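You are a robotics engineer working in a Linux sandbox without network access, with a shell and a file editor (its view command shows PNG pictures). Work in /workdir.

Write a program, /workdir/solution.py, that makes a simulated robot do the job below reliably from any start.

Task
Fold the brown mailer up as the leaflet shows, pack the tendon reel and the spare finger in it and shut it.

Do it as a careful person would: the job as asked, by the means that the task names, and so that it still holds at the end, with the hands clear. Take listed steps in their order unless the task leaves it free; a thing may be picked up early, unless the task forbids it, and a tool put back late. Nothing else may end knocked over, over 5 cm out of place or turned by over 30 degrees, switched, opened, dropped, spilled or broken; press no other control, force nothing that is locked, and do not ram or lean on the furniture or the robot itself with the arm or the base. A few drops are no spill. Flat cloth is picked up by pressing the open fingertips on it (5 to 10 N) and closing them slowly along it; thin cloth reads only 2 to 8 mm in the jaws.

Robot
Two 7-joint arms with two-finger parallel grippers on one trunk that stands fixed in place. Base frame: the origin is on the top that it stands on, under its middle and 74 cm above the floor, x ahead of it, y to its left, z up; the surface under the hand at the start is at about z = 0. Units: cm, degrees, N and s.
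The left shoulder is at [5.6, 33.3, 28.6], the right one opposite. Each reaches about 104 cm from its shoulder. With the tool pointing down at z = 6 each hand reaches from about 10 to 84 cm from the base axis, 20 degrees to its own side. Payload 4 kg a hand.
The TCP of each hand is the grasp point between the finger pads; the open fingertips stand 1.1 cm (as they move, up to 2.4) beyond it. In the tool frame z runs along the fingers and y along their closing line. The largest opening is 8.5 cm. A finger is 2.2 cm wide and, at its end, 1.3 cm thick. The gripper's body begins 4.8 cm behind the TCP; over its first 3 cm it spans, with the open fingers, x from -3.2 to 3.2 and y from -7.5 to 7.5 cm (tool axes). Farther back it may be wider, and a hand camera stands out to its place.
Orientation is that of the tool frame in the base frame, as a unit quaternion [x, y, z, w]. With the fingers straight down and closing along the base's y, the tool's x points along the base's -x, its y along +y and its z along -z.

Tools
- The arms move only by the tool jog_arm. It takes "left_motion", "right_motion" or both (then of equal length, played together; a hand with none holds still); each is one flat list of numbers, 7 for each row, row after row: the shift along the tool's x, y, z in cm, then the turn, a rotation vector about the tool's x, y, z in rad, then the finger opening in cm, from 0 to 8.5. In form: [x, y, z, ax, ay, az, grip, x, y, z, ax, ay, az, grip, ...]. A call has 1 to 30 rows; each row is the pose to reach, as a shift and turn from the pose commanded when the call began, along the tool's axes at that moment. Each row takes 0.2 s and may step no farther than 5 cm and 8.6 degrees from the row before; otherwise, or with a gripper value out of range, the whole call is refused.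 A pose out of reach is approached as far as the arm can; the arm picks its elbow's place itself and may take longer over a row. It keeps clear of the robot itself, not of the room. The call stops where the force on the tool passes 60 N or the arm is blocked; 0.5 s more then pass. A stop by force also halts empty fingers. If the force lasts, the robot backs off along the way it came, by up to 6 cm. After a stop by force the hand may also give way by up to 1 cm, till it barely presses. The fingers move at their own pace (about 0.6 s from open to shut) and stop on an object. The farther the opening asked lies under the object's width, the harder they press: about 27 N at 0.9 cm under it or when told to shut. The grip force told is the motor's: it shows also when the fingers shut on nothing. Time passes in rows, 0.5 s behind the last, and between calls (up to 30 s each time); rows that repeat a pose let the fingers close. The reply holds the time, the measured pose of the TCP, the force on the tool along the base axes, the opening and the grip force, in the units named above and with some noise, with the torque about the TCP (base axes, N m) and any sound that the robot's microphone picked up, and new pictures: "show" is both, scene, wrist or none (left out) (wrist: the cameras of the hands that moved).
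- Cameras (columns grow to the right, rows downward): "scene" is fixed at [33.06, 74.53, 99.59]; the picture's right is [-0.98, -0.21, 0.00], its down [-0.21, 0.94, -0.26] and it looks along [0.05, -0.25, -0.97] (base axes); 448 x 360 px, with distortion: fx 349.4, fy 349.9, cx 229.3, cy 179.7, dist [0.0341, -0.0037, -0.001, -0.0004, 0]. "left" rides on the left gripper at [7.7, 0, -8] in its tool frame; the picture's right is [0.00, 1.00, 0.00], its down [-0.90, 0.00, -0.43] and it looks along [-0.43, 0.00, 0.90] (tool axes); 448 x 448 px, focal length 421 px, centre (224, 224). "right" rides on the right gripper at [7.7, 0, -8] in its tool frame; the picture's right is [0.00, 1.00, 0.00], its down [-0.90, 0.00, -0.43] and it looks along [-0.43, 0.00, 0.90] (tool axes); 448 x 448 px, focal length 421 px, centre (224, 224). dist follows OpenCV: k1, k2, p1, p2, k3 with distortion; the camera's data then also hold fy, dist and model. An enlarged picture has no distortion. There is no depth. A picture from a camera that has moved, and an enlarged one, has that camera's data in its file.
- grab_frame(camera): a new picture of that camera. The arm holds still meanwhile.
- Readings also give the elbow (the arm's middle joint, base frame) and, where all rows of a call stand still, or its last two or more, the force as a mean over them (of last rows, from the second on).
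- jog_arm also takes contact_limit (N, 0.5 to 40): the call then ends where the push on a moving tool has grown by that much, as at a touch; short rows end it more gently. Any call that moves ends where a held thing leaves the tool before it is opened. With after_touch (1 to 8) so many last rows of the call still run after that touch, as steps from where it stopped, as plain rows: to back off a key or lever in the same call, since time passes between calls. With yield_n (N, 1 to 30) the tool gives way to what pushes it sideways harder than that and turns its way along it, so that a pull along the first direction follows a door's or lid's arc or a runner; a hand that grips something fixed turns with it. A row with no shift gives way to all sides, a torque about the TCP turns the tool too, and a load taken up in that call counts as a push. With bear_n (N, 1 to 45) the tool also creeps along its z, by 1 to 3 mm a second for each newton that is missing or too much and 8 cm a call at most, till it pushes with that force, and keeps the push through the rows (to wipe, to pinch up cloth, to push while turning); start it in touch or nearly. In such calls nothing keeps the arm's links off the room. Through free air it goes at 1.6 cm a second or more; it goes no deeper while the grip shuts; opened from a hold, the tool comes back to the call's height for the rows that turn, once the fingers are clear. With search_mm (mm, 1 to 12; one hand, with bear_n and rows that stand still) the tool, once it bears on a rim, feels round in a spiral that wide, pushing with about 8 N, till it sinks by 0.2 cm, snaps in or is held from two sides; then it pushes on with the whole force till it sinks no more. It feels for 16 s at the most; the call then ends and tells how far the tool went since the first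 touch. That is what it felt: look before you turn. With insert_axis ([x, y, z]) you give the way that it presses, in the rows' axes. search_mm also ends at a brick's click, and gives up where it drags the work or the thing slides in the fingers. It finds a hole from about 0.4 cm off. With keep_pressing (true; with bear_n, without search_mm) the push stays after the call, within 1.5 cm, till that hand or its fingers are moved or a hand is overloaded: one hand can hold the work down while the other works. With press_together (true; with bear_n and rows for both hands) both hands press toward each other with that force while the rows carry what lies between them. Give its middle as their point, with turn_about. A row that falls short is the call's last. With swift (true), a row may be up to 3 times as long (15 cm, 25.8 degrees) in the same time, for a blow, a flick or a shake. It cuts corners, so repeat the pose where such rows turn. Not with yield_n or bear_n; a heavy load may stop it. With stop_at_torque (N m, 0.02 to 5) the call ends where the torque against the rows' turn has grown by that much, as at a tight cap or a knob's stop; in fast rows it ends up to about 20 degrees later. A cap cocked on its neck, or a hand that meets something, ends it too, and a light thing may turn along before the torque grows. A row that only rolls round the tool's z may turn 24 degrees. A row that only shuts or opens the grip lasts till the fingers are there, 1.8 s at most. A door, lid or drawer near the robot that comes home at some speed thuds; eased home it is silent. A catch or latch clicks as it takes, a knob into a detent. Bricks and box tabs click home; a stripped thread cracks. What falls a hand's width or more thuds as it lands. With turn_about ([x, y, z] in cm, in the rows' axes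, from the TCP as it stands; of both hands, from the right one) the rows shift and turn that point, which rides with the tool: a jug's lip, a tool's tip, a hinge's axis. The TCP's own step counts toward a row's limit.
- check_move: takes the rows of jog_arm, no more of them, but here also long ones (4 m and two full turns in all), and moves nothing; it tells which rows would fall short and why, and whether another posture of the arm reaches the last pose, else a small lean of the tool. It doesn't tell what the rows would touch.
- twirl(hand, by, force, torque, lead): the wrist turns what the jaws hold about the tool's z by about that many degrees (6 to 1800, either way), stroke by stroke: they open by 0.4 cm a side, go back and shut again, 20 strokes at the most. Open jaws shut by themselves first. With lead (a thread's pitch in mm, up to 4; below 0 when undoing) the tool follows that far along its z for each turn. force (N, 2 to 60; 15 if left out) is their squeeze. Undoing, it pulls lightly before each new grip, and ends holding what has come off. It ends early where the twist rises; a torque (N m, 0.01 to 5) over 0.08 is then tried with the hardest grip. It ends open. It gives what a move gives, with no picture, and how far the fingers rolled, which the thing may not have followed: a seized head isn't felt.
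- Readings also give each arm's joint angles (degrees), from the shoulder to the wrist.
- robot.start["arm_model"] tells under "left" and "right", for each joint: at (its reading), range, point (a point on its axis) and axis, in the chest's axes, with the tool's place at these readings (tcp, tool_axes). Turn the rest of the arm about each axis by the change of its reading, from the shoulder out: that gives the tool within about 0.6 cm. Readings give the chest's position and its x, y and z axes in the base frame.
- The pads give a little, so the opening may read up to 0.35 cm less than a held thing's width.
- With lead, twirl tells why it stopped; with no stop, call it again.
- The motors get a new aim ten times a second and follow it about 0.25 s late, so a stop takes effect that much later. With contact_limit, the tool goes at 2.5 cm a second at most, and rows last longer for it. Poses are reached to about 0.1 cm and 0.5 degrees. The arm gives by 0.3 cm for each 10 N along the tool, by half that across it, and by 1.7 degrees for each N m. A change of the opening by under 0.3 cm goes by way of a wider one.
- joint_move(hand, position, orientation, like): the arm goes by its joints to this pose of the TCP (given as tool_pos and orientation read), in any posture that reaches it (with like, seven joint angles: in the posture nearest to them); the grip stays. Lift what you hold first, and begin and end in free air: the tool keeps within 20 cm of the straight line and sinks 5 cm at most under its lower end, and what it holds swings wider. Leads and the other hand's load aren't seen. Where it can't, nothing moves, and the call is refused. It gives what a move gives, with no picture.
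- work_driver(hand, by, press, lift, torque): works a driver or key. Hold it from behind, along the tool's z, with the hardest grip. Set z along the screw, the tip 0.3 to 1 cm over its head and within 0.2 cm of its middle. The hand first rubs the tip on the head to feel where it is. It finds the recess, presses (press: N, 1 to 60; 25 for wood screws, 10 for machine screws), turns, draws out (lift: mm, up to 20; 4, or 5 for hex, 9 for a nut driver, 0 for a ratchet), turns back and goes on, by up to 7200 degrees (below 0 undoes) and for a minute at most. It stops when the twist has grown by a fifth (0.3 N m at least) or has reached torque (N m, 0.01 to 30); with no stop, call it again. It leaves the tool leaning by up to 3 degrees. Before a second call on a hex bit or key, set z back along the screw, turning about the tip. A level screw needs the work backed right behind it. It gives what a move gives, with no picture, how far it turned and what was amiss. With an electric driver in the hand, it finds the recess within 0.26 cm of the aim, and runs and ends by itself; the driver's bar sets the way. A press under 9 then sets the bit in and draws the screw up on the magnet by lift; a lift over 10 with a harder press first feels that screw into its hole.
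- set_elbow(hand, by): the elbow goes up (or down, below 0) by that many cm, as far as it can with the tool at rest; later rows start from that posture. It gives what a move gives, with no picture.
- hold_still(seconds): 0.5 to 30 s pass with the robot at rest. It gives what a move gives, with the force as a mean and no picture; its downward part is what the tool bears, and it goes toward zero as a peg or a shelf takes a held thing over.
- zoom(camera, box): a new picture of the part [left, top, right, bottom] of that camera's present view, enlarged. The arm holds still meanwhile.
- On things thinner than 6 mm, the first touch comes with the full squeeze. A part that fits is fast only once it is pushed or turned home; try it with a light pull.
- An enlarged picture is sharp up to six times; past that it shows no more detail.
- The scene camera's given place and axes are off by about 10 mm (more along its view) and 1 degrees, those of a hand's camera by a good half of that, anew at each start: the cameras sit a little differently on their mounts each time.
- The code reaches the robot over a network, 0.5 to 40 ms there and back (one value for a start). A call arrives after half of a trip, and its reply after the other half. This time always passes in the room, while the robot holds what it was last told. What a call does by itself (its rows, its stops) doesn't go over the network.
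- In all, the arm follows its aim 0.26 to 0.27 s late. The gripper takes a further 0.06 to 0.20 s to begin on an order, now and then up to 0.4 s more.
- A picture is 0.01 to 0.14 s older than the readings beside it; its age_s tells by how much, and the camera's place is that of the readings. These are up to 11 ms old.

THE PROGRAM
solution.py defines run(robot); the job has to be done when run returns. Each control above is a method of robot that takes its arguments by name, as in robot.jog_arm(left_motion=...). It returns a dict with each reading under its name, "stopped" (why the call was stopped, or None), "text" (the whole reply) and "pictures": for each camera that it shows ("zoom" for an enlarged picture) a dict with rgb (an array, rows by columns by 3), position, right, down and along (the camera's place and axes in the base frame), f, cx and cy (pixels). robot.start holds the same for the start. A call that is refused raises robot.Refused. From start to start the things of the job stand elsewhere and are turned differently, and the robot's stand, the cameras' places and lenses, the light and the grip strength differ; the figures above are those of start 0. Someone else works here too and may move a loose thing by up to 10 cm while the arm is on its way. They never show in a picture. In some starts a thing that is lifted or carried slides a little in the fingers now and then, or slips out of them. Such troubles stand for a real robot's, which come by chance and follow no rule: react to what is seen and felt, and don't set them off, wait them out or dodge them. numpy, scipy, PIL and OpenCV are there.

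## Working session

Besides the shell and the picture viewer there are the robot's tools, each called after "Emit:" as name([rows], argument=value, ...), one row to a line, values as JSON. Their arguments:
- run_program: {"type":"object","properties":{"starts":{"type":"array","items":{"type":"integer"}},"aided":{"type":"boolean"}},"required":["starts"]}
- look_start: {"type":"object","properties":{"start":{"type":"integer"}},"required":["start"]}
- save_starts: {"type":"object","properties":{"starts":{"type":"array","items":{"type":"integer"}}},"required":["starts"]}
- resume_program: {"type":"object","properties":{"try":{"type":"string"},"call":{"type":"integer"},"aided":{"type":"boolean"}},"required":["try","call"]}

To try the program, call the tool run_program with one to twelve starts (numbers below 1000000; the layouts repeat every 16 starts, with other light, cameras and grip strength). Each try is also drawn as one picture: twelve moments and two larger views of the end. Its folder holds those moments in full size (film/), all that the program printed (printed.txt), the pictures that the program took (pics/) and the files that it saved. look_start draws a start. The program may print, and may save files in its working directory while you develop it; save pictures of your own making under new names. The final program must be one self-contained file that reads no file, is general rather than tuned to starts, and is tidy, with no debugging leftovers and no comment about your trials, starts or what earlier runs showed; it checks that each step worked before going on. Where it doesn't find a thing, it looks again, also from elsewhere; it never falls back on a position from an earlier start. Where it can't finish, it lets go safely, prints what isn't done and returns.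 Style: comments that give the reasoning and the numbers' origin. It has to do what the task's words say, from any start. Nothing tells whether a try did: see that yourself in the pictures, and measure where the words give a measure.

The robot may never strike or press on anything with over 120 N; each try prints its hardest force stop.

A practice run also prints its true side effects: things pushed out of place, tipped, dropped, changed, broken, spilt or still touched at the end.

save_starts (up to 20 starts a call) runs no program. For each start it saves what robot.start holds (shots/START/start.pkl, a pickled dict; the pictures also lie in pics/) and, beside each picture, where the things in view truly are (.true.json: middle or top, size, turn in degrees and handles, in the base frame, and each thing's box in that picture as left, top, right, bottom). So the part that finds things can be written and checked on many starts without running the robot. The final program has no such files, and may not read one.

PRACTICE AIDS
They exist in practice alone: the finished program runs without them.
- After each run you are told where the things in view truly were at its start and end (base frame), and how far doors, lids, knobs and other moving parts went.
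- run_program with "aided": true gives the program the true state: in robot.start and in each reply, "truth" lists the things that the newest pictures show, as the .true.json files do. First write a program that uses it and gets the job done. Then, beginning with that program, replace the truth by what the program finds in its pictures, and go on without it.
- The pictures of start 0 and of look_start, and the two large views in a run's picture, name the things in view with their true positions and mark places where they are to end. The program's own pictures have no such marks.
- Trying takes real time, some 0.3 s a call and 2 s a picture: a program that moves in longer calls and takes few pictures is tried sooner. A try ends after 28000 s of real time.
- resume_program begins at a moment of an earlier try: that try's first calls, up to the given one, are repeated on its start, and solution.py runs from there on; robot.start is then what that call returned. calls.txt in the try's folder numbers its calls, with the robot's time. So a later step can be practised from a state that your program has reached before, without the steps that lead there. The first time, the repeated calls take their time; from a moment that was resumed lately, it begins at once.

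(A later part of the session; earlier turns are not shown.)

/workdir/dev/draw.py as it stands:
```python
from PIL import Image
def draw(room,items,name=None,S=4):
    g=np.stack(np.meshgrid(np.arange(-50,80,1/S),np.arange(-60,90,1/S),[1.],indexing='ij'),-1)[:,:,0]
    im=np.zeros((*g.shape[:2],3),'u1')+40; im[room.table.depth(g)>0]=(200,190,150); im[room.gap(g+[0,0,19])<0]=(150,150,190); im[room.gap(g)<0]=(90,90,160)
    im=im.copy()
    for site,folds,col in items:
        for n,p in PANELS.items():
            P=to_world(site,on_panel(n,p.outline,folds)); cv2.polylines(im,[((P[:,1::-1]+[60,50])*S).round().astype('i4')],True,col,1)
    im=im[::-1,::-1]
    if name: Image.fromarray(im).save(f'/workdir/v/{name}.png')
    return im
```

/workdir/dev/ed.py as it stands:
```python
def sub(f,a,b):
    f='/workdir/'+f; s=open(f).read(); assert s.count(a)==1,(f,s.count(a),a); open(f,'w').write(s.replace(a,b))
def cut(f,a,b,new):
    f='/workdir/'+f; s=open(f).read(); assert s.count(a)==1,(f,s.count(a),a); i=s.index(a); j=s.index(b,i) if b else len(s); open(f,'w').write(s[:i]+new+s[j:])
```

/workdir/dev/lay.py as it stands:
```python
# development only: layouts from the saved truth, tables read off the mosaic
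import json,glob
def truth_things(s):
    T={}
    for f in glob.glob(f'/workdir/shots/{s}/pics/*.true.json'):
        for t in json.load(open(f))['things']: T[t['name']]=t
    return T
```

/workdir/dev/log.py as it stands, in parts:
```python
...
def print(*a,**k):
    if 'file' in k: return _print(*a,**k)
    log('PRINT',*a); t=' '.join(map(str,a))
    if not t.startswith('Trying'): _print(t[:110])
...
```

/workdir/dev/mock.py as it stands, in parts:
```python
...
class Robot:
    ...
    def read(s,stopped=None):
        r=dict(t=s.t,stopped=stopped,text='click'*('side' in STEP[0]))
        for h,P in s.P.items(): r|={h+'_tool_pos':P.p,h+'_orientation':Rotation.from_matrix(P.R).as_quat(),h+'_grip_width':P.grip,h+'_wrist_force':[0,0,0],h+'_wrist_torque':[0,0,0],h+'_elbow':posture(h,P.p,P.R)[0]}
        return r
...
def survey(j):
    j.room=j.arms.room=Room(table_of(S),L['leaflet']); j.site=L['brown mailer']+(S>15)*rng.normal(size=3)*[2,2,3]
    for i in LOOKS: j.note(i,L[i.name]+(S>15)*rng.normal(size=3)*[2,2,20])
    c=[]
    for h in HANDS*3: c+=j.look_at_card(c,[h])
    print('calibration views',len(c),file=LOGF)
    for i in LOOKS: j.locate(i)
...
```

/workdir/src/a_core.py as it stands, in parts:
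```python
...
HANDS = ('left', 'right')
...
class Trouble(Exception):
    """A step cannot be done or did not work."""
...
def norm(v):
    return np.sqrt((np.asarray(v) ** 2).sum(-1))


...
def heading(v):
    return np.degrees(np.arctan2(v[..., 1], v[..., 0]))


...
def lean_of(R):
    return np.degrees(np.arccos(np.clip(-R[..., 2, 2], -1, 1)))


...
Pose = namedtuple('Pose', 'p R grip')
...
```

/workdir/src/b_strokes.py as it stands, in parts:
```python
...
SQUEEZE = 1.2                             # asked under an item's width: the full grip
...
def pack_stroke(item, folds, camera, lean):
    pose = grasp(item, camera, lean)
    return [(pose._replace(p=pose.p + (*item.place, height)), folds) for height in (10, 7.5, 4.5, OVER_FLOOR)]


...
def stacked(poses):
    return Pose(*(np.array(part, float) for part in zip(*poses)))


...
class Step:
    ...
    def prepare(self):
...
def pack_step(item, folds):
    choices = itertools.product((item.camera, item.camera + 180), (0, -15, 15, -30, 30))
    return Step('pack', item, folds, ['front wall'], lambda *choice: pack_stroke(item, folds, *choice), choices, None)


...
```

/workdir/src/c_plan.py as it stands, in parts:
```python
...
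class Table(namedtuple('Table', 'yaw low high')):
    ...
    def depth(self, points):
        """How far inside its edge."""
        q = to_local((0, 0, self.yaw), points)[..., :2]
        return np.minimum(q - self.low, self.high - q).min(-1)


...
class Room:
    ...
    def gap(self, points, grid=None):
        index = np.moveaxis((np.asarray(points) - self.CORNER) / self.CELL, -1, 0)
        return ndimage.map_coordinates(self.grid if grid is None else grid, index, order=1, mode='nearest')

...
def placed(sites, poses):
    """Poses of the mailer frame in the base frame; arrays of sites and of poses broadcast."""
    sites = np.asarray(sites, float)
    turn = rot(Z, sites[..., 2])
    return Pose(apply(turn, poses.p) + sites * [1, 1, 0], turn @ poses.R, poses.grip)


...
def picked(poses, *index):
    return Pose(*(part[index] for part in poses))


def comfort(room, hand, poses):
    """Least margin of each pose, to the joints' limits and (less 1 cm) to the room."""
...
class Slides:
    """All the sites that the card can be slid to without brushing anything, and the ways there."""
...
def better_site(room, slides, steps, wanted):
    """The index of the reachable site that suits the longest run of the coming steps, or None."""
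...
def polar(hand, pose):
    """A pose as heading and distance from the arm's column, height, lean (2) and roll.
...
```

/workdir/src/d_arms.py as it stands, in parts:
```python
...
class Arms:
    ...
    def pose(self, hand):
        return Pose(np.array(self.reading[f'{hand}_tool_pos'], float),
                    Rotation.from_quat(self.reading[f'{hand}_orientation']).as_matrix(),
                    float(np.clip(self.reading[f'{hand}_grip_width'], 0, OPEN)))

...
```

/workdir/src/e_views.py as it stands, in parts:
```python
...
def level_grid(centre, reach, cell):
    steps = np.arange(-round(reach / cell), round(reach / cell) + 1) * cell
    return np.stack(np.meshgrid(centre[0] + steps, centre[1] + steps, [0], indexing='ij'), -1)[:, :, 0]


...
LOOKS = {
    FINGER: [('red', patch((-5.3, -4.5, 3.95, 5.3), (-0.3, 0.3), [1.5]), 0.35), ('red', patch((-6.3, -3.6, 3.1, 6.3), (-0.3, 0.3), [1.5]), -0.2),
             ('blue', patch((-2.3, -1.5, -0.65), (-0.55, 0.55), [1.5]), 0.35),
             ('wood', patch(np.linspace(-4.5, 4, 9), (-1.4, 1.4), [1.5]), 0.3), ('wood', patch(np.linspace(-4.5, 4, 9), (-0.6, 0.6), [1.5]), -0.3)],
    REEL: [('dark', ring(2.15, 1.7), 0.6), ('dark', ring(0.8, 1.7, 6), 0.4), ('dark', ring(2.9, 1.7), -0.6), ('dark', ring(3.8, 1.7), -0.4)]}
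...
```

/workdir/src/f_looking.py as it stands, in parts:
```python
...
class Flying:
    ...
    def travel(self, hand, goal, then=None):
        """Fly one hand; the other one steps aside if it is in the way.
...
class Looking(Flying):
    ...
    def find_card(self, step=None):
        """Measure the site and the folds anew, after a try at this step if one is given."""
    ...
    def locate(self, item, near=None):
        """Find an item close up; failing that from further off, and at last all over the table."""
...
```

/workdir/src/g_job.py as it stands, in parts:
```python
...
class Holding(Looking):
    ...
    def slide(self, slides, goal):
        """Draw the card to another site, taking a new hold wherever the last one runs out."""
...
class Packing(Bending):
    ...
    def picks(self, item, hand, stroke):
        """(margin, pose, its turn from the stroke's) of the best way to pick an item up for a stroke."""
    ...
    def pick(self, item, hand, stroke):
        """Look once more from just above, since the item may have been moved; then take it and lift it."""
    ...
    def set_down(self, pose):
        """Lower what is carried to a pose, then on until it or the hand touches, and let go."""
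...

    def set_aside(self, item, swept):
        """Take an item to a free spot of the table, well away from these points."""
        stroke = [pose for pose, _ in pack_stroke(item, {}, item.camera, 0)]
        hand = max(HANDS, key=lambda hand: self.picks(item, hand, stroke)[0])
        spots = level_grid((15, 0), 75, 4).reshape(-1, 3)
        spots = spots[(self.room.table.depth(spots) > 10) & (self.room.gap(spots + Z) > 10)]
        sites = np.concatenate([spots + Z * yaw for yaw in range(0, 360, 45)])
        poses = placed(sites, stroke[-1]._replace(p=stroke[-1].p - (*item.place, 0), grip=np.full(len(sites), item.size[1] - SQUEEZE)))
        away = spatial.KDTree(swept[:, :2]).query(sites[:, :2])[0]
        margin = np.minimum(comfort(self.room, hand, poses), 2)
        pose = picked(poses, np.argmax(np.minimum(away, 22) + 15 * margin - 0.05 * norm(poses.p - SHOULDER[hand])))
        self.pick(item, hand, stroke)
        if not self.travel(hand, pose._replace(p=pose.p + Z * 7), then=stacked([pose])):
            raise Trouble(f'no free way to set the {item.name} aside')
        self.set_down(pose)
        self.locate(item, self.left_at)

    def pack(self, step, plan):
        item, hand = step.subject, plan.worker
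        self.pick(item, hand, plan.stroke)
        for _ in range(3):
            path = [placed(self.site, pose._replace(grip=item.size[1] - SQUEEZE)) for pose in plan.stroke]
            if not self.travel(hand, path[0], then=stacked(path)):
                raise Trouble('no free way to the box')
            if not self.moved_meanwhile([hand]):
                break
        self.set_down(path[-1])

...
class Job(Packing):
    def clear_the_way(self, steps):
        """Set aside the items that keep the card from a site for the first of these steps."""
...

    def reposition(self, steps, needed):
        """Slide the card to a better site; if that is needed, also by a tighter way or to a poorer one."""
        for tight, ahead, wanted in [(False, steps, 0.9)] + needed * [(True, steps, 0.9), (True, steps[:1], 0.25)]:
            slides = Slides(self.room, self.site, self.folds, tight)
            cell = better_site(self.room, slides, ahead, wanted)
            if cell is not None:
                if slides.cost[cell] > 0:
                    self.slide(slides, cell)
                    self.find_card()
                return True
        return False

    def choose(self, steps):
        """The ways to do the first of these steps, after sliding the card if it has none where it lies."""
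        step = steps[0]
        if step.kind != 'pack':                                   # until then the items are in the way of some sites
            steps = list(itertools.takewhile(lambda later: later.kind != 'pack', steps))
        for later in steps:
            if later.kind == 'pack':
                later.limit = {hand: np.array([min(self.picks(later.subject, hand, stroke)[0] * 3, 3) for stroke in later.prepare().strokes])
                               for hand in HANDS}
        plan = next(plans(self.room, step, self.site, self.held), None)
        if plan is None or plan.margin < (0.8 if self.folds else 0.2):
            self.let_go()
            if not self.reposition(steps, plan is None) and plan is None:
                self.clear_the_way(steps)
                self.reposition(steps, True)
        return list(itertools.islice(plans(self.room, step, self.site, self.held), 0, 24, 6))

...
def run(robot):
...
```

```bash
cd /workdir; (OMP_NUM_THREADS=1 timeout 900 python dev/mock.py 13 > /tmp/o1.txt 2>&1 &); sleep 240; cat /tmp/o2.txt /tmp/o1.txt; for s in 12 13; do grep -v "glance\|find\|hold \|bend \|heard\|item " /tmp/mock/$s/log.txt | cut -c1-130; done
```

```text
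calibration views 6
  22s c8 survey [ 17.5  20.1 -76. ] [0. 0. 0.] Table(yaw=-135, low=array([-65.5, -26. ]), high=array([54.5, 44. ])) [  47.7    7.7
  22s c8 == 0 raise the front wall [5s] [ 17.5  20.1 -76. ]
  59s c24 == 1 raise the back wall [10s] [ 17.5  20.1 -76. ]
  59s c24   slide 46.0 [ 17.5  20.1 -76. ] [-12.5  17.1  84. ]
  91s c35    look 46 1 tries 21 22.5s
  91s c35   TROUBLE no free way to the card
  93s c36    look 46 1 tries 9 9.1s
  94s c37    look 46 1 tries 9 9.6s
  94s c37   NOT DONE
  94s c37 PRINT Trying again to raise the back wall: no free way to the card.
  94s c37   slide 11.0 [-12.5  17.1  84. ] [-18.5  11.1 104. ]
 109s c44   TROUBLE no free way to the card
 116s c48    look 46 1 tries 5 5.9s
 116s c48    look 46 0 tries 24 31.3s
 116s c48    look 38 0 tries 24 32.2s
 121s c49    look 55 1 tries 9 10.1s
 121s c49   NOT DONE
 121s c49 PRINT Trying again to raise the back wall: no free way to the card.
 121s c49   slide 8.0 [-16.17  14.35  88.58] [-19.17   8.35  98.58]
 121s c49   TROUBLE no free way to the card
 122s c50    look 46 0 tries 24 38.8s
calibration views 6
  21s c7 survey [ 12.5  10.9 -80. ] [0. 0. 0.] Table(yaw=-90, low=array([-47. ,  -6.5]), high=array([73. , 63.5])) [ 49.2   5.1 -9
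  21s c7 == 0 raise the front wall [6s] [ 12.5  10.9 -80. ]
  57s c23 == 1 raise the back wall [12s] [ 12.5  10.9 -80. ]
  57s c23   set aside spare finger
  57s c23   TROUBLE the left hand cannot get at the spare finger
  62s c25   NOT DONE
  62s c25 PRINT Trying again to raise the back wall: the left hand cannot get at the spare finger.
  62s c25   set aside tendon reel
  92s c34   TROUBLE no free way to set the tendon reel aside
  96s c37   touch True z 3.11 of 2.41 [0. 0. 0.] [0. 0. 0.]
 111s c45   NOT DONE
 111s c45 PRINT Trying again to raise the back wall: no free way to set the tendon reel aside.
 111s c45   set aside spare finger
 111s c45   TROUBLE the left hand cannot get at the spare finger
 116s c47   NOT DONE
 116s c47 PRINT Trying again to raise the back wall: the left hand cannot get at the spare finger.
```

```bash
cd /workdir; pkill -f mock.py; python - <<'E'
import sys; sys.path.insert(0,'dev')
from ed import *
f='src/g_job.py'
cut(f,"    def reposition(self, steps, needed):","    def choose(self, steps):","""    def reposition(self, steps, wanted=0.9, tight=False):
        \"\"\"Slide the card to a site that suits these steps, if there is one.\"\"\"
        slides = Slides(self.room, self.site, self.folds, tight)
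        cell = better_site(self.room, slides, steps, wanted)
        if cell is not None and slides.cost[cell] > 0:
            self.slide(slides, cell)
            self.find_card()
        return cell is not None

""")
sub(f,"""            if not self.reposition(steps, plan is None) and plan is None:
                self.clear_the_way(steps)
                self.reposition(steps, True)
""","""            if not (self.reposition(steps) or plan or self.reposition(steps, tight=True)):
                self.clear_the_way(steps)
                if not self.reposition(steps, tight=True):
                    self.reposition(steps[:1], 0.25, True)
""")
E
cat > /tmp/d3.py <<'E'
import sys
sys.argv=['x','13']
src=open('/workdir/dev/mock.py').read().split('run(Robot())')[0]
exec(src); exec(open('/workdir/dev/draw.py').read())
j=Job(Robot()); j.survey(); j.seen=j.folds={'front wall':74}
print(j.lying,[j.arms.pose(h).p for h in HANDS])
for item in LOOKS:
    stroke=[pose for pose,_ in pack_stroke(item,{},item.camera,0)]
    for h in HANDS: m,p=j.picks(item,h,stroke); print(item.name,h,m,p.p,heading(p.R[:,0]),polar(h,p))
E
python /tmp/d3.py; grep -n "13" dev/tables.py dev/lay.py | cut -c1-400
```

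```text
{Item(name='spare finger', size=(11.5, 1.8, 1.9), place=(0, -2.1), camera=0, tips=0.7, yaws=(0, 180)): array([
spare finger left -0.3572320038712 [33.   35.    3.13] -45.0 [  4.24  27.07   3.13  -0.    -0.   -49.24]
spare finger right -2.386614140876506 [33.   35.    3.13] -45.0 [  68.34   73.16    3.13   -0.     -0.   -113.
tendon reel left -13.3 [18.9  32.5   2.41] -155.00000000000003 [ -2.22  12.91   2.41  -0.    -0.   207.22]
tendon reel right 2.401901435852051 [18.9  32.5   2.41] 25.0 [ 78.86  66.76   2.41  -0.    -0.   -53.86]
dev/tables.py:5:    if s==13: return Table(-90,np.array([-48,-7.]),np.array([72,63.]))
dev/tables.py:7:    return Table(-135,np.array([-U1[s],-29.]),np.array([120-U1[s],41.]))
dev/tables.py:8:LEAF={4:(58,17,-135),14:(-25,-22,90)}
dev/tables.py:10:LAY={0: {'brown mailer': (23.5, 43.9, -108), 'tendon reel': (57.8, 48.8, 62), 'spare finger': (43.0, 64.9, -116), 'leaflet': (61.1, 22.2, -132)}, 1: {'brown mailer': (24.4, 38.9, -125), 'tendon reel': (54.5, 49.3, 73), 'spare finger': (43.5, 65.4, -147), 'leaflet': (57.0, 15.4, -140)}, 2: {'brown mailer': (27.5, 43.4, -108), 'tendon reel': (49.2, 59.3, 172), 'spare finger': (38.3,
dev/tables.py:14:    if s==13: return Table(-90,np.array([-47,-6.5]),np.array([73,63.5]))
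dev/tables.py:16:    return Table(-135,np.array([-U1[s]+.5,-26.]),np.array([120.5-U1[s],44.]))
dev/tables.py:17:LEAF={4:(68.4,30.8,-134),14:(-22.7,-26.1,95)}
```

```bash
cd /workdir; python - <<'E'
import sys; sys.path.insert(0,'dev')
from ed import *
f='src/g_job.py'
cut(f,"    def set_aside(self, item, swept):","    def pack(self, step, plan):","""    def set_aside(self, item, swept):
        \"\"\"Take an item to a free spot of the table, well away from these points.\"\"\"
        strokes = pack_step(item, {}).prepare().strokes
        hand, stroke = max(itertools.product(HANDS, strokes),
                           key=lambda way: min(self.picks(item, *way)[0], 2.5) - lean_of(way[1][0].R) / 50)
        self.pick(item, hand, stroke)
        spots = level_grid((15, 0), 75, 4).reshape(-1, 3)
        spots = spots[(self.room.table.depth(spots) > 10) & (self.room.gap(spots + Z) > 10)]
        sites = np.concatenate([spots + Z * yaw for yaw in range(0, 360, 45)])
        poses = placed(sites, Pose(stroke[-1].p - (*item.place, 0), stroke[-1].R, np.full(len(sites), item.size[1] - SQUEEZE)))
        merit = np.minimum(spatial.KDTree(swept[:, :2]).query(sites[:, :2])[0], 22) - 0.15 * norm(poses.p - self.arms.pose(hand).p)
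        merit += 15 * np.minimum(comfort(self.room, hand, poses), 2) - np.maximum(-poses.p[:, 0], -15)   # not behind the trunk
        for k in np.argsort(-merit)[:40:8]:
            pose = picked(poses, k)
            if self.travel(hand, pose._replace(p=pose.p + Z * 7), then=stacked([pose])):
                self.set_down(pose)
                return self.locate(item, self.left_at)
        raise Trouble(f'no free way to set the {item.name} aside')

""")
E
(OMP_NUM_THREADS=1 timeout 900 python dev/mock.py 13 > /tmp/o1.txt 2>&1 &); (OMP_NUM_THREADS=1 timeout 900 python dev/mock.py 12 > /tmp/o2.txt 2>&1 &); sleep 330; cat /tmp/o2.txt /tmp/o1.txt; for s in 12 13; do grep -v "glance\|find\|hold \|bend \|heard\|item " /tmp/mock/$s/log.txt | cut -c1-130; done
```

```text
Giving up: it failed time and again. Not done: pack the spare finger; bend the left lid wing; bend the right l
12    205s cpu, sim 638s, calls 281
calibration views 6
  22s c8 survey [ 17.5  20.1 -76. ] [0. 0. 0.] Table(yaw=-135, low=array([-65.5, -26. ]), high=array([54.5, 44. ])) [  47.7    7.7
  22s c8 == 0 raise the front wall [5s] [ 17.5  20.1 -76. ]
  59s c24 == 1 raise the back wall [10s] [ 17.5  20.1 -76. ]
  59s c24   set aside spare finger
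  88s c35   touch True z 4.03 of 3.33 [0. 0. 0.] [0. 0. 0.]
  93s c39   now at [ 22.67 -23.67   4.03]
  93s c39   set aside tendon reel
 115s c48   touch True z 3.11 of 2.41 [0. 0. 0.] [0. 0. 0.]
 121s c52   now at [ 15.   -12.     3.11]
 121s c52   slide 32.0 [ 17.5  20.1 -76. ] [32.5 26.1 34. ]
 182s c77 == 2 set the back wall upright [86s] [32.5 26.1 34. ]
 228s c94 == 3 fold in the left back ear [89s] [32.5 26.1 34. ]
 228s c94   slide 31.0 [32.5 26.1 34. ] [ 23.5  47.1 304. ]
 296s c121 == 4 fold in the left front ear [119s] [ 23.5  47.1 -56. ]
 312s c126 == 5 fold in the right back ear [120s] [ 23.5  47.1 -56. ]
 315s c128   slide 8.0 [ 23.5  47.1 -56. ] [ 17.5  44.1 294. ]
 360s c148 == 6 fold in the right front ear [135s] [ 17.5  44.1 -66. ]
 374s c153 == 7 raise the right side [136s] [ 17.5  44.1 -66. ]
 397s c162 == 8 roll in and lock the right side [137s] [ 17.5  44.1 -66. ]
 400s c164   slide 38.0 [ 17.5  44.1 -66. ] [29.5 23.1 24. ]
 407s c170   TROUBLE no hand can slide the card any further
 416s c175   NOT DONE
 416s c175 PRINT Trying again to roll in and lock the right side: no hand can slide the card any further.
 437s c184 == 9 raise the left side [152s] [ 20.8  43.8 -64.3]
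 440s c186   slide 36.0 [ 20.83  43.77 -64.33] [ 26.83  16.77 215.67]
 497s c209 == 10 roll in and lock the left side [165s] [  26.8   16.8 -144.3]
 513s c215 == 11 pack the tendon reel [166s] [  26.8   16.8 -144.3]
 537s c227   touch True z 3.32 of 2.62 [0. 0. 0.] [0. 0. 0.]
 543s c231 == 12 pack the spare finger [170s] [  26.8   16.8 -144.3]
 543s c231   TROUBLE the left hand cannot get at the spare finger
 552s c236   NOT DONE
 552s c236 PRINT Trying again to pack the spare finger: the left hand cannot get at the spare finger.
 552s c236   TROUBLE the left hand cannot get at the spare finger
 561s c241    look 40 1 tries 1 5.3s
 564s c242   NOT DONE
 564s c242 PRINT Trying again to pack the spare finger: the left hand cannot get at the spare finger.
 564s c242   TROUBLE the left hand cannot get at the spare finger
 575s c248   NOT DONE
 575s c248 PRINT Trying again to pack the spare finger: the left hand cannot get at the spare finger.
 575s c248   TROUBLE the left hand cannot get at the spare finger
 587s c254   NOT DONE
 587s c254 PRINT Trying again to pack the spare finger: the left hand cannot get at the spare finger.
 587s c254   TROUBLE the left hand cannot get at the spare finger
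 598s c260   NOT DONE
 598s c260 PRINT Trying again to pack the spare finger: the left hand cannot get at the spare finger.
 598s c260   TROUBLE the left hand cannot get at the spare finger
 610s c266   NOT DONE
 610s c266 PRINT Trying again to pack the spare finger: the left hand cannot get at the spare finger.
 610s c266   TROUBLE the left hand cannot get at the spare finger
 622s c272   NOT DONE
 622s c272 PRINT Trying again to pack the spare finger: the left hand cannot get at the spare finger.
 622s c272   TROUBLE the left hand cannot get at the spare finger
 633s c278   NOT DONE
 633s c278 PRINT Trying again to pack the spare finger: the left hand cannot get at the spare finger.
 638s c281 end [205s] 
calibration views 6
  21s c7 survey [ 12.5  10.9 -80. ] [0. 0. 0.] Table(yaw=-90, low=array([-47. ,  -6.5]), high=array([73. , 63.5])) [ 49.2   5.1 -9
  21s c7 == 0 raise the front wall [5s] [ 12.5  10.9 -80. ]
  57s c23 == 1 raise the back wall [11s] [ 12.5  10.9 -80. ]
  57s c23   set aside spare finger
  78s c32   touch True z 4.05 of 3.35 [0. 0. 0.] [0. 0. 0.]
  83s c36   now at [ 43.   -28.91   4.05]
  83s c36   set aside tendon reel
 114s c46   touch True z 3.11 of 2.41 [0. 0. 0.] [0. 0. 0.]
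 119s c50   now at [ 43.   -40.     3.11]
 119s c50   slide 11.0 [ 12.5  10.9 -80. ] [ 15.5  10.9 -30. ]
 148s c65   TROUBLE no free way to the card
 151s c67   NOT DONE
 151s c67 PRINT Trying again to raise the back wall: no free way to the card.
 151s c67   TROUBLE no free way to the card
 154s c69   NOT DONE
 154s c69 PRINT Trying again to raise the back wall: no free way to the card.
 154s c69   TROUBLE no free way to the card
 158s c71   NOT DONE
 158s c71 PRINT Trying again to raise the back wall: no free way to the card.
 158s c71   TROUBLE no free way to the card
 161s c73   NOT DONE
 161s c73 PRINT Trying again to raise the back wall: no free way to the card.
```

```bash
cd /workdir; pkill -f mock.py; ./build && cp solution.py dev/sol_071.py; mkdir -p /tmp/src071; cat > /tmp/bg.sh <<'E'
#!/bin/sh
for s in "$@"; do OMP_NUM_THREADS=1 nice -n 19 timeout 900 python /workdir/dev/mock.py $s > /tmp/mock_$s.txt 2>&1; done
E
chmod +x /tmp/bg.sh; (setsid /tmp/bg.sh 0 1 3 4 5 7 8 9 10 11 14 15 2 6 > /dev/null 2>&1 &); (setsid sh -c 'for i in 1 2 3 4 5 6; do sleep 300; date; top -bn1 | head -14; done' > /tmp/top.txt 2>&1 &)
```

```text
(no output)
```

Emit:
run_program(starts=[16,17,19,20,21,23,24,25,26,27,30,31], aided=true)

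```text
start 16: the program ran to its end; ended at 1623 s after 479 calls; force stops 0; side effects: none; picture: runs/071_start16/film.png
truly, at the start (base frame, cm): brown mailer middle [23.5, 43.9, 0.1], turned -108.0 degrees; tendon reel middle [57.8, 48.8, 0.9], turned 62.0 degrees; brown mailer inside top [23.8, 43.8, 0.3], turned -108.0 degrees; spare finger middle [43.0, 64.9, 1.0], turned -116.0 degrees; brown mailer left inner wall middle [29.2, 61.3, 0.1], turned to -0.0 degrees (shut 90.0, open 0.0); brown mailer left wall top middle [28.2, 58.2, 0.1], turned to -0.0 degrees (shut 90.0, open 0.0); brown mailer left front ear middle [19.2, 56.6, 0.1], turned to -0.0 degrees (shut 90.0, open 0.0); brown mailer left outer wall middle [27.2, 55.1, 0.1], turned to -0.0 degrees (shut 90.0, open 0.0); brown mailer left back ear middle [34.4, 51.5, 0.1], turned to 0.0 degrees (shut 90.0, open 0.0); brown mailer front wall middle [15.8, 46.5, 0.1], turned to 0.0 degrees (shut 90.0, open 0.0); leaflet middle [61.1, 22.2, 13.3], turned -132.0 degrees; brown mailer right lid wing middle [35.7, 29.4, 0.1], turned to 0.0 degrees (shut 90.0, open 0.0); brown mailer left lid wing middle [42.0, 48.3, 0.1], turned to 0.0 degrees (shut 90.0, open 0.0)
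truly, at the end (base frame, cm): brown mailer middle [32.4, 50.8, 0.1], turned 92.0 degrees; brown mailer left wall top middle [32.7, 42.4, 6.2], turned to 89.9 degrees (shut 90.0, open 0.0); brown mailer left front ear middle [35.7, 42.5, 3.1], turned to 89.4 degrees (shut 90.0, open 0.0); brown mailer lid middle [32.4, 50.8, 6.2], turned to 88.4 degrees (shut 90.0, open 0.0); brown mailer left lid wing middle [32.7, 43.4, 4.0], turned to 97.7 degrees (shut 90.0, open 0.0); brown mailer tuck flap middle [37.4, 51.0, 3.5], turned to 91.0 degrees (shut 90.0, open 0.0); brown mailer left inner wall middle [32.7, 42.7, 3.2], turned to 89.4 degrees (shut 90.0, open 0.0); brown mailer left outer wall middle [32.7, 42.1, 3.2], turned to 89.5 degrees (shut 90.0, open 0.0); brown mailer front wall middle [37.7, 51.0, 3.1], turned to 87.4 degrees (shut 90.0, open 0.0); leaflet middle [61.1, 22.2, 13.3], turned -132.0 degrees; brown mailer right wall top middle [32.2, 59.2, 6.2], turned to 82.4 degrees (shut 90.0, open 0.0); brown mailer back wall middle [27.4, 50.6, 3.2], turned to 91.3 degrees (shut 90.0, open 0.0); brown mailer right lid wing middle [32.2, 58.3, 4.0], turned to 96.1 degrees (shut 90.0, open 0.0); brown mailer right inner wall middle [32.2, 58.9, 3.3], turned to 96.9 degrees (shut 90.0, open 0.0); brown mailer right outer wall middle [32.1, 59.5, 3.2], turned to 89.6 degrees (shut 90.0, open 0.0); lid middle [68.6, 75.7, 27.4], turned -135.0 degrees
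truly, parts that move: brown mailer left inner wall turns from 90 (shut) to 0 (open) degrees: -0 at the start, -0 to 108.9 on the way, 89.4 at the end; brown mailer left wall top turns from 90 (shut) to 0 (open) degrees: -0 at the start, -0.1 to 90.7 on the way, 89.9 at the end; brown mailer left front ear turns from 90 (shut) to 0 (open) degrees: -0 at the start, -0.9 to 91.2 on the way, 89.4 at the end; brown mailer left outer wall turns from 90 (shut) to 0 (open) degrees: -0 at the start, -0 to 90.5 on the way, 89.5 at the end; brown mailer left back ear turns from 90 (shut) to 0 (open) degrees: 0 at the start, -80.3 to 128.4 on the way, 89.5 at the end; brown mailer front wall turns from 90 (shut) to 0 (open) degrees: 0 at the start, 0 to 92.5 on the way, 87.4 at the end; brown mailer right lid wing turns from 90 (shut) to 0 (open) degrees: 0 at the start, -4.1 to 172 on the way, 96.1 at the end; brown mailer left lid wing turns from 90 (shut) to 0 (open) degrees: 0 at the start, -3.3 to 172 on the way, 97.7 at the end
The mailer is folded, packed and shut.

start 17: the program ran to its end; ended at 1623 s after 442 calls; force stops 0; side effects: none; picture: runs/071_start17/film.png
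truly, at the start (base frame, cm): brown mailer middle [24.4, 38.9, 0.1], turned -125.0 degrees; tendon reel middle [54.5, 49.3, 0.9], turned 73.0 degrees; brown mailer inside top [24.7, 38.7, 0.3], turned -125.0 degrees; spare finger middle [43.5, 65.4, 1.0], turned -147.0 degrees; leaflet middle [57.0, 15.4, 13.3], turned -140.0 degrees; brown mailer right lid wing middle [31.9, 21.5, 0.1], turned to 0.0 degrees (shut 90.0, open 0.0); brown mailer left front ear middle [24.0, 52.2, 0.1], turned to -0.0 degrees (shut 90.0, open 0.0); brown mailer tuck flap middle [43.9, 25.2, 0.1], turned to -0.0 degrees (shut 90.0, open 0.0); brown mailer right back ear middle [24.8, 25.6, 0.1], turned to 0.0 degrees (shut 90.0, open 0.0); brown mailer lid middle [37.6, 29.6, 0.1], turned to -0.0 degrees (shut 90.0, open 0.0); brown mailer left inner wall middle [34.9, 53.9, 0.1], turned to -0.0 degrees (shut 90.0, open 0.0); brown mailer left wall top middle [33.0, 51.3, 0.1], turned to -0.0 degrees (shut 90.0, open 0.0); brown mailer front wall middle [17.7, 43.6, 0.1], turned to 0.0 degrees (shut 90.0, open 0.0); brown mailer left outer wall middle [31.1, 48.5, 0.1], turned to -0.0 degrees (shut 90.0, open 0.0); brown mailer back wall middle [31.1, 34.2, 0.1], turned to -0.0 degrees (shut 90.0, open 0.0); brown mailer right inner wall middle [13.9, 24.0, 0.1], turned to -0.0 degrees (shut 90.0, open 0.0)
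truly, at the end (base frame, cm): brown mailer middle [31.9, 49.6, 0.1], turned 94.0 degrees; brown mailer left wall top middle [32.6, 41.2, 6.2], turned to 90.9 degrees (shut 90.0, open 0.0); brown mailer left front ear middle [35.7, 41.5, 3.2], turned to 89.4 degrees (shut 90.0, open 0.0); brown mailer left lid wing middle [32.5, 42.2, 3.9], turned to 97.8 degrees (shut 90.0, open 0.0); brown mailer lid middle [31.9, 49.6, 6.1], turned to 89.8 degrees (shut 90.0, open 0.0); brown mailer left outer wall middle [32.6, 40.9, 3.2], turned to 89.5 degrees (shut 90.0, open 0.0); brown mailer left inner wall middle [32.5, 41.6, 3.2], turned to 88.5 degrees (shut 90.0, open 0.0); brown mailer tuck flap middle [36.9, 50.0, 3.3], turned to 89.5 degrees (shut 90.0, open 0.0); brown mailer front wall middle [37.4, 50.0, 3.1], turned to 84.0 degrees (shut 90.0, open 0.0); brown mailer right wall top middle [31.3, 58.1, 6.2], turned to 88.2 degrees (shut 90.0, open 0.0); brown mailer back wall middle [26.9, 49.3, 3.2], turned to 91.3 degrees (shut 90.0, open 0.0); brown mailer right lid wing middle [31.4, 57.1, 3.9], turned to 97.1 degrees (shut 90.0, open 0.0); brown mailer right front ear middle [34.5, 58.3, 3.2], turned to 89.4 degrees (shut 90.0, open 0.0); leaflet middle [57.0, 15.4, 13.3], turned -140.0 degrees; brown mailer right inner wall middle [31.4, 57.7, 3.3], turned to 91.1 degrees (shut 90.0, open 0.0); brown mailer right outer wall middle [31.3, 58.4, 3.2], turned to 89.5 degrees (shut 90.0, open 0.0)
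truly, parts that move: brown mailer right lid wing turns from 90 (shut) to 0 (open) degrees: 0 at the start, -4.1 to 171.5 on the way, 97.1 at the end; brown mailer left front ear turns from 90 (shut) to 0 (open) degrees: -0 at the start, -1.1 to 91.2 on the way, 89.4 at the end; brown mailer tuck flap turns from 90 (shut) to 0 (open) degrees: -0 at the start, -1.5 to 104.2 on the way, 89.5 at the end; brown mailer right back ear turns from 90 (shut) to 0 (open) degrees: 0 at the start, -80.3 to 125.1 on the way, 89.5 at the end; brown mailer lid turns from 90 (shut) to 0 (open) degrees: -0 at the start, -81.9 to 89.9 on the way, 89.8 at the end; brown mailer left inner wall turns from 90 (shut) to 0 (open) degrees: -0 at the start, -0.1 to 108.6 on the way, 88.5 at the end; brown mailer left wall top turns from 90 (shut) to 0 (open) degrees: -0 at the start, -0 to 91.5 on the way, 90.9 at the end; brown mailer front wall turns from 90 (shut) to 0 (open) degrees: 0 at the start, 0 to 90.4 on the way, 84 at the end
The mailer is folded, packed and shut.

start 19: the program ran to its end; ended at 2049 s after 539 calls; force stops 0; side effects: none; picture: runs/071_start19/film.png
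truly, at the start (base frame, cm): brown mailer middle [27.3, 42.4, 0.1], turned -99.0 degrees; tendon reel middle [54.5, 58.3, 0.9], turned -154.0 degrees; brown mailer inside top [27.7, 42.3, 0.3], turned -99.0 degrees; spare finger middle [38.5, 62.0, 1.0], turned 118.0 degrees; brown mailer left back ear middle [36.8, 51.7, 0.1], turned to 0.0 degrees (shut 90.0, open 0.0); brown mailer left lid wing middle [44.8, 49.8, 0.1], turned to 0.0 degrees (shut 90.0, open 0.0); brown mailer back wall middle [35.3, 41.2, 0.1], turned to -0.0 degrees (shut 90.0, open 0.0); brown mailer lid middle [43.2, 40.0, 0.1], turned to -0.0 degrees (shut 90.0, open 0.0); brown mailer left outer wall middle [29.0, 54.0, 0.1], turned to -0.0 degrees (shut 90.0, open 0.0); brown mailer left wall top middle [29.5, 57.3, 0.1], turned to -0.0 degrees (shut 90.0, open 0.0); brown mailer left inner wall middle [30.0, 60.5, 0.1], turned to -0.0 degrees (shut 90.0, open 0.0); brown mailer tuck flap middle [50.8, 38.8, 0.1], turned to -0.0 degrees (shut 90.0, open 0.0); leaflet middle [56.8, 19.4, 13.3], turned -128.0 degrees; brown mailer left front ear middle [21.0, 54.1, 0.1], turned to -0.0 degrees (shut 90.0, open 0.0); brown mailer right lid wing middle [41.8, 30.1, 0.1], turned to 0.0 degrees (shut 90.0, open 0.0); brown mailer right back ear middle [33.6, 30.6, 0.1], turned to 0.0 degrees (shut 90.0, open 0.0)
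truly, at the end (base frame, cm): brown mailer middle [30.6, 49.2, 0.1], turned 116.0 degrees; tendon reel middle [29.8, 49.9, 1.1], turned -38.0 degrees; spare finger middle [33.8, 50.8, 1.2], turned 114.0 degrees; brown mailer tuck flap middle [35.8, 51.7, 11.6], turned to 43.3 degrees (shut 90.0, open 0.0); leaflet middle [56.8, 19.4, 13.3], turned -128.0 degrees; brown mailer left lid wing middle [34.2, 42.7, 7.3], turned to 98.0 degrees (shut 90.0, open 0.0); brown mailer left wall top middle [34.3, 41.6, 6.2], turned to 87.9 degrees (shut 90.0, open 0.0); brown mailer lid middle [29.8, 48.8, 9.1], turned to 53.2 degrees (shut 90.0, open 0.0); brown mailer left outer wall middle [34.4, 41.3, 3.2], turned to 89.6 degrees (shut 90.0, open 0.0); brown mailer front wall middle [35.2, 51.4, 3.1], turned to 91.2 degrees (shut 90.0, open 0.0); brown mailer right lid wing middle [27.7, 56.0, 7.3], turned to 97.5 degrees (shut 90.0, open 0.0); brown mailer right wall top middle [26.9, 56.8, 6.2], turned to 86.2 degrees (shut 90.0, open 0.0); brown mailer back wall middle [26.1, 47.0, 3.2], turned to 91.3 degrees (shut 90.0, open 0.0); brown mailer right outer wall middle [26.8, 57.0, 3.2], turned to 89.6 degrees (shut 90.0, open 0.0); lid middle [68.6, 75.7, 27.4], turned -135.0 degrees; silica gel jar middle [68.6, 75.7, 21.9], turned -135.0 degrees
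truly, parts that move: brown mailer left back ear turns from 90 (shut) to 0 (open) degrees: 0 at the start, -80.3 to 131 on the way, 89.5 at the end; brown mailer left lid wing turns from 90 (shut) to 0 (open) degrees: 0 at the start, 0 to 172 on the way, 98 at the end; brown mailer back wall turns from 90 (shut) to 0 (open) degrees: -0 at the start, -0.2 to 167.4 on the way, 91.3 at the end; brown mailer lid turns from 90 (shut) to 0 (open) degrees: -0 at the start, -83.5 to 87.1 on the way, 53.2 at the end; brown mailer left outer wall turns from 90 (shut) to 0 (open) degrees: -0 at the start, -0 to 90.5 on the way, 89.6 at the end; brown mailer left wall top turns from 90 (shut) to 0 (open) degrees: -0 at the start, -0 to 90.1 on the way, 87.9 at the end; brown mailer left inner wall turns from 90 (shut) to 0 (open) degrees: -0 at the start, -0 to 108.8 on the way, 91.4 at the end; brown mailer tuck flap turns from 90 (shut) to 0 (open) degrees: -0 at the start, -2.2 to 97.8 on the way, 43.3 at the end
Giving up: it failed time and again. Not done: shut the lid

start 20: the program ran to its end; ended at 1703 s after 484 calls; force stops 0; side effects: none; picture: runs/071_start20/film.png
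truly, at the start (base frame, cm): brown mailer middle [29.5, 40.4, 0.1], turned 173.0 degrees; tendon reel middle [62.4, 61.5, 0.9], turned -93.0 degrees; brown mailer inside top [29.4, 40.0, 0.3], turned 173.0 degrees; spare finger middle [40.8, 59.9, 1.0], turned 36.0 degrees; brown mailer left front ear middle [41.0, 47.0, 0.1], turned to -0.0 degrees (shut 90.0, open 0.0); brown mailer front wall middle [30.4, 48.4, 0.1], turned to 0.0 degrees (shut 90.0, open 0.0); brown mailer left outer wall middle [41.1, 38.9, 0.1], turned to -0.0 degrees (shut 90.0, open 0.0); brown mailer left wall top middle [44.4, 38.6, 0.1], turned to -0.0 degrees (shut 90.0, open 0.0); brown mailer left inner wall middle [47.6, 38.2, 0.1], turned to -0.0 degrees (shut 90.0, open 0.0); brown mailer right front ear middle [19.8, 49.6, 0.1], turned to -0.0 degrees (shut 90.0, open 0.0); brown mailer tuck flap middle [26.6, 16.7, 0.1], turned to -0.0 degrees (shut 90.0, open 0.0); silica gel jar middle [75.7, 82.7, 21.9], turned -135.0 degrees; lid middle [75.7, 82.7, 27.4], turned -135.0 degrees; brown mailer left back ear middle [39.1, 31.1, 0.1], turned to 0.0 degrees (shut 90.0, open 0.0); brown mailer left lid wing middle [37.4, 23.1, 0.1], turned to 0.0 degrees (shut 90.0, open 0.0); leaflet middle [68.4, 30.8, 13.3], turned -134.0 degrees
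truly, at the end (base frame, cm): brown mailer middle [36.2, 8.3, 0.1], turned 82.0 degrees; brown mailer right wall top middle [37.4, 16.6, 6.2], turned to 85.8 degrees (shut 90.0, open 0.0); brown mailer left wall top middle [35.0, -0.1, 6.2], turned to 78.2 degrees (shut 90.0, open 0.0); brown mailer right lid wing middle [37.3, 15.6, 3.8], turned to 97.8 degrees (shut 90.0, open 0.0); brown mailer right front ear middle [40.6, 16.2, 3.2], turned to 89.5 degrees (shut 90.0, open 0.0); brown mailer right outer wall middle [37.5, 16.9, 3.2], turned to 89.6 degrees (shut 90.0, open 0.0); brown mailer right inner wall middle [37.4, 16.3, 3.3], turned to 93.5 degrees (shut 90.0, open 0.0); brown mailer lid middle [36.2, 8.3, 6.0], turned to 90.8 degrees (shut 90.0, open 0.0); brown mailer left lid wing middle [35.1, 0.9, 3.8], turned to 97.8 degrees (shut 90.0, open 0.0); brown mailer left front ear middle [38.2, -0.5, 3.2], turned to 89.4 degrees (shut 90.0, open 0.0); brown mailer left inner wall middle [35.0, 0.3, 3.4], turned to 101.0 degrees (shut 90.0, open 0.0); brown mailer tuck flap middle [41.1, 7.6, 3.1], turned to 88.6 degrees (shut 90.0, open 0.0); brown mailer front wall middle [41.6, 7.5, 3.1], turned to 83.1 degrees (shut 90.0, open 0.0); brown mailer left outer wall middle [34.9, -0.3, 3.2], turned to 89.6 degrees (shut 90.0, open 0.0); brown mailer back wall middle [31.2, 9.0, 3.2], turned to 91.3 degrees (shut 90.0, open 0.0); leaflet middle [68.4, 30.8, 13.3], turned -134.0 degrees
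truly, parts that move: brown mailer left front ear turns from 90 (shut) to 0 (open) degrees: -0 at the start, -0.9 to 89.8 on the way, 89.4 at the end; brown mailer front wall turns from 90 (shut) to 0 (open) degrees: 0 at the start, 0 to 91.2 on the way, 83.1 at the end; brown mailer left outer wall turns from 90 (shut) to 0 (open) degrees: -0 at the start, -0.6 to 90.3 on the way, 89.6 at the end; brown mailer left wall top turns from 90 (shut) to 0 (open) degrees: -0 at the start, -1 to 90.9 on the way, 78.2 at the end; brown mailer left inner wall turns from 90 (shut) to 0 (open) degrees: -0 at the start, -0 to 108.8 on the way, 101 at the end; brown mailer right front ear turns from 90 (shut) to 0 (open) degrees: -0 at the start, -0.9 to 89.6 on the way, 89.5 at the end; brown mailer tuck flap turns from 90 (shut) to 0 (open) degrees: -0 at the start, -3.9 to 113.3 on the way, 88.6 at the end; brown mailer left back ear turns from 90 (shut) to 0 (open) degrees: 0 at the start, -80.3 to 130.7 on the way, 89.5 at the end
The mailer is folded, packed and shut.

start 21: the program ran to its end; ended at 1496 s after 508 calls; force stops 0; side effects: none; picture: runs/071_start21/film.png
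truly, at the start (base frame, cm): brown mailer middle [28.1, 37.4, 0.1], turned 152.0 degrees; tendon reel middle [47.4, 46.3, 0.9], turned 112.0 degrees; brown mailer inside top [27.9, 37.0, 0.3], turned 152.0 degrees; spare finger middle [35.7, 58.2, 1.0], turned -154.0 degrees; leaflet middle [45.4, 5.0, 13.3], turned -139.0 degrees; brown mailer left front ear middle [41.3, 39.5, 0.1], turned to -0.0 degrees (shut 90.0, open 0.0); brown mailer front wall middle [31.9, 44.5, 0.1], turned to 0.0 degrees (shut 90.0, open 0.0); brown mailer left lid wing middle [29.3, 18.4, 0.1], turned to 0.0 degrees (shut 90.0, open 0.0); brown mailer left outer wall middle [38.5, 31.9, 0.1], turned to -0.0 degrees (shut 90.0, open 0.0); brown mailer left back ear middle [33.8, 25.3, 0.1], turned to 0.0 degrees (shut 90.0, open 0.0); brown mailer left wall top middle [41.4, 30.3, 0.1], turned to -0.0 degrees (shut 90.0, open 0.0); brown mailer left inner wall middle [44.3, 28.8, 0.1], turned to -0.0 degrees (shut 90.0, open 0.0); brown mailer right front ear middle [22.4, 49.4, 0.1], turned to -0.0 degrees (shut 90.0, open 0.0); brown mailer tuck flap middle [17.0, 16.3, 0.1], turned to -0.0 degrees (shut 90.0, open 0.0); brown mailer lid middle [20.6, 23.0, 0.1], turned to -0.0 degrees (shut 90.0, open 0.0); brown mailer right outer wall middle [17.7, 42.8, 0.1], turned to -0.0 degrees (shut 90.0, open 0.0)
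truly, at the end (base frame, cm): brown mailer middle [29.3, 38.9, 0.1], turned 151.0 degrees; tendon reel middle [47.4, 46.3, 0.9], turned 112.0 degrees; brown mailer inside top [29.1, 38.5, 0.3], turned 151.0 degrees; spare finger middle [35.7, 58.2, 1.0], turned -154.0 degrees; leaflet middle [45.4, 5.0, 13.3], turned -139.0 degrees; brown mailer left lid wing middle [30.3, 20.1, 1.8], turned to 0.1 degrees (shut 90.0, open 0.0); brown mailer left back ear middle [34.8, 26.7, 0.2], turned to 0.6 degrees (shut 90.0, open 0.0); brown mailer left front ear middle [41.6, 39.0, 2.8], turned to -0.5 degrees (shut 90.0, open 0.0); brown mailer left wall top middle [42.5, 31.5, 0.1], turned to -0.0 degrees (shut 90.0, open 0.0); brown mailer left outer wall middle [39.6, 33.1, 0.1], turned to 0.0 degrees (shut 90.0, open 0.0); brown mailer left inner wall middle [45.3, 30.0, 0.1], turned to 0.0 degrees (shut 90.0, open 0.0); brown mailer lid middle [21.6, 24.9, 1.7], turned to 18.8 degrees (shut 90.0, open 0.0); brown mailer tuck flap middle [18.1, 18.6, 4.2], turned to 0.9 degrees (shut 90.0, open 0.0); brown mailer back wall middle [25.4, 31.7, 0.1], turned to -0.0 degrees (shut 90.0, open 0.0); brown mailer front wall middle [32.3, 44.2, 3.0], turned to 71.0 degrees (shut 90.0, open 0.0); brown mailer right lid wing middle [12.8, 29.6, 1.4], turned to -8.2 degrees (shut 90.0, open 0.0)
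truly, parts that move: brown mailer left front ear turns from 90 (shut) to 0 (open) degrees: -0 at the start, -1 to -0 on the way, -0.5 at the end; brown mailer front wall turns from 90 (shut) to 0 (open) degrees: 0 at the start, 0 to 93.3 on the way, 71 at the end; brown mailer left lid wing turns from 90 (shut) to 0 (open) degrees: 0 at the start, 0 to 0.2 on the way, 0.1 at the end; brown mailer left outer wall turns from 90 (shut) to 0 (open) degrees: -0 at the start, -0.4 to 2.5 on the way, 0 at the end; brown mailer left back ear turns from 90 (shut) to 0 (open) degrees: 0 at the start, 0 to 1.4 on the way, 0.6 at the end; brown mailer left wall top turns from 90 (shut) to 0 (open) degrees: -0 at the start, -0.9 to 4.1 on the way, -0 at the end; brown mailer left inner wall turns from 90 (shut) to 0 (open) degrees: -0 at the start, -0 to 1.1 on the way, 0 at the end; brown mailer right front ear turns from 90 (shut) to 0 (open) degrees: -0 at the start, -1 to -0 on the way, -0.6 at the end
Giving up: it failed time and again. Not done: raise the back wall; set the back wall upright; fold in the lef

start 23: the program ran to its end; ended at 1542 s after 451 calls; force stops 0; side effects: none; picture: runs/071_start23/film.png
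truly, at the start (base frame, cm): brown mailer middle [27.7, 42.6, 0.1], turned -152.0 degrees; tendon reel middle [55.9, 53.7, 0.9], turned -5.0 degrees; brown mailer inside top [27.9, 42.2, 0.3], turned -152.0 degrees; spare finger middle [44.3, 64.1, 1.0], turned 22.0 degrees; leaflet middle [58.0, 20.4, 13.3], turned -123.0 degrees; brown mailer tuck flap middle [38.8, 21.5, 0.1], turned to -0.0 degrees (shut 90.0, open 0.0); brown mailer left front ear middle [33.4, 54.6, 0.1], turned to -0.0 degrees (shut 90.0, open 0.0); brown mailer left wall top middle [41.0, 49.6, 0.1], turned to -0.0 degrees (shut 90.0, open 0.0); brown mailer left outer wall middle [38.1, 48.1, 0.1], turned to -0.0 degrees (shut 90.0, open 0.0); brown mailer left inner wall middle [43.9, 51.1, 0.1], turned to -0.0 degrees (shut 90.0, open 0.0); brown mailer right lid wing middle [26.4, 23.6, 0.1], turned to 0.0 degrees (shut 90.0, open 0.0); brown mailer front wall middle [23.9, 49.8, 0.1], turned to 0.0 degrees (shut 90.0, open 0.0); brown mailer left back ear middle [40.8, 40.5, 0.1], turned to 0.0 degrees (shut 90.0, open 0.0); brown mailer lid middle [35.2, 28.3, 0.1], turned to -0.0 degrees (shut 90.0, open 0.0); brown mailer back wall middle [31.5, 35.4, 0.1], turned to -0.0 degrees (shut 90.0, open 0.0); brown mailer left lid wing middle [44.0, 32.9, 0.1], turned to 0.0 degrees (shut 90.0, open 0.0)
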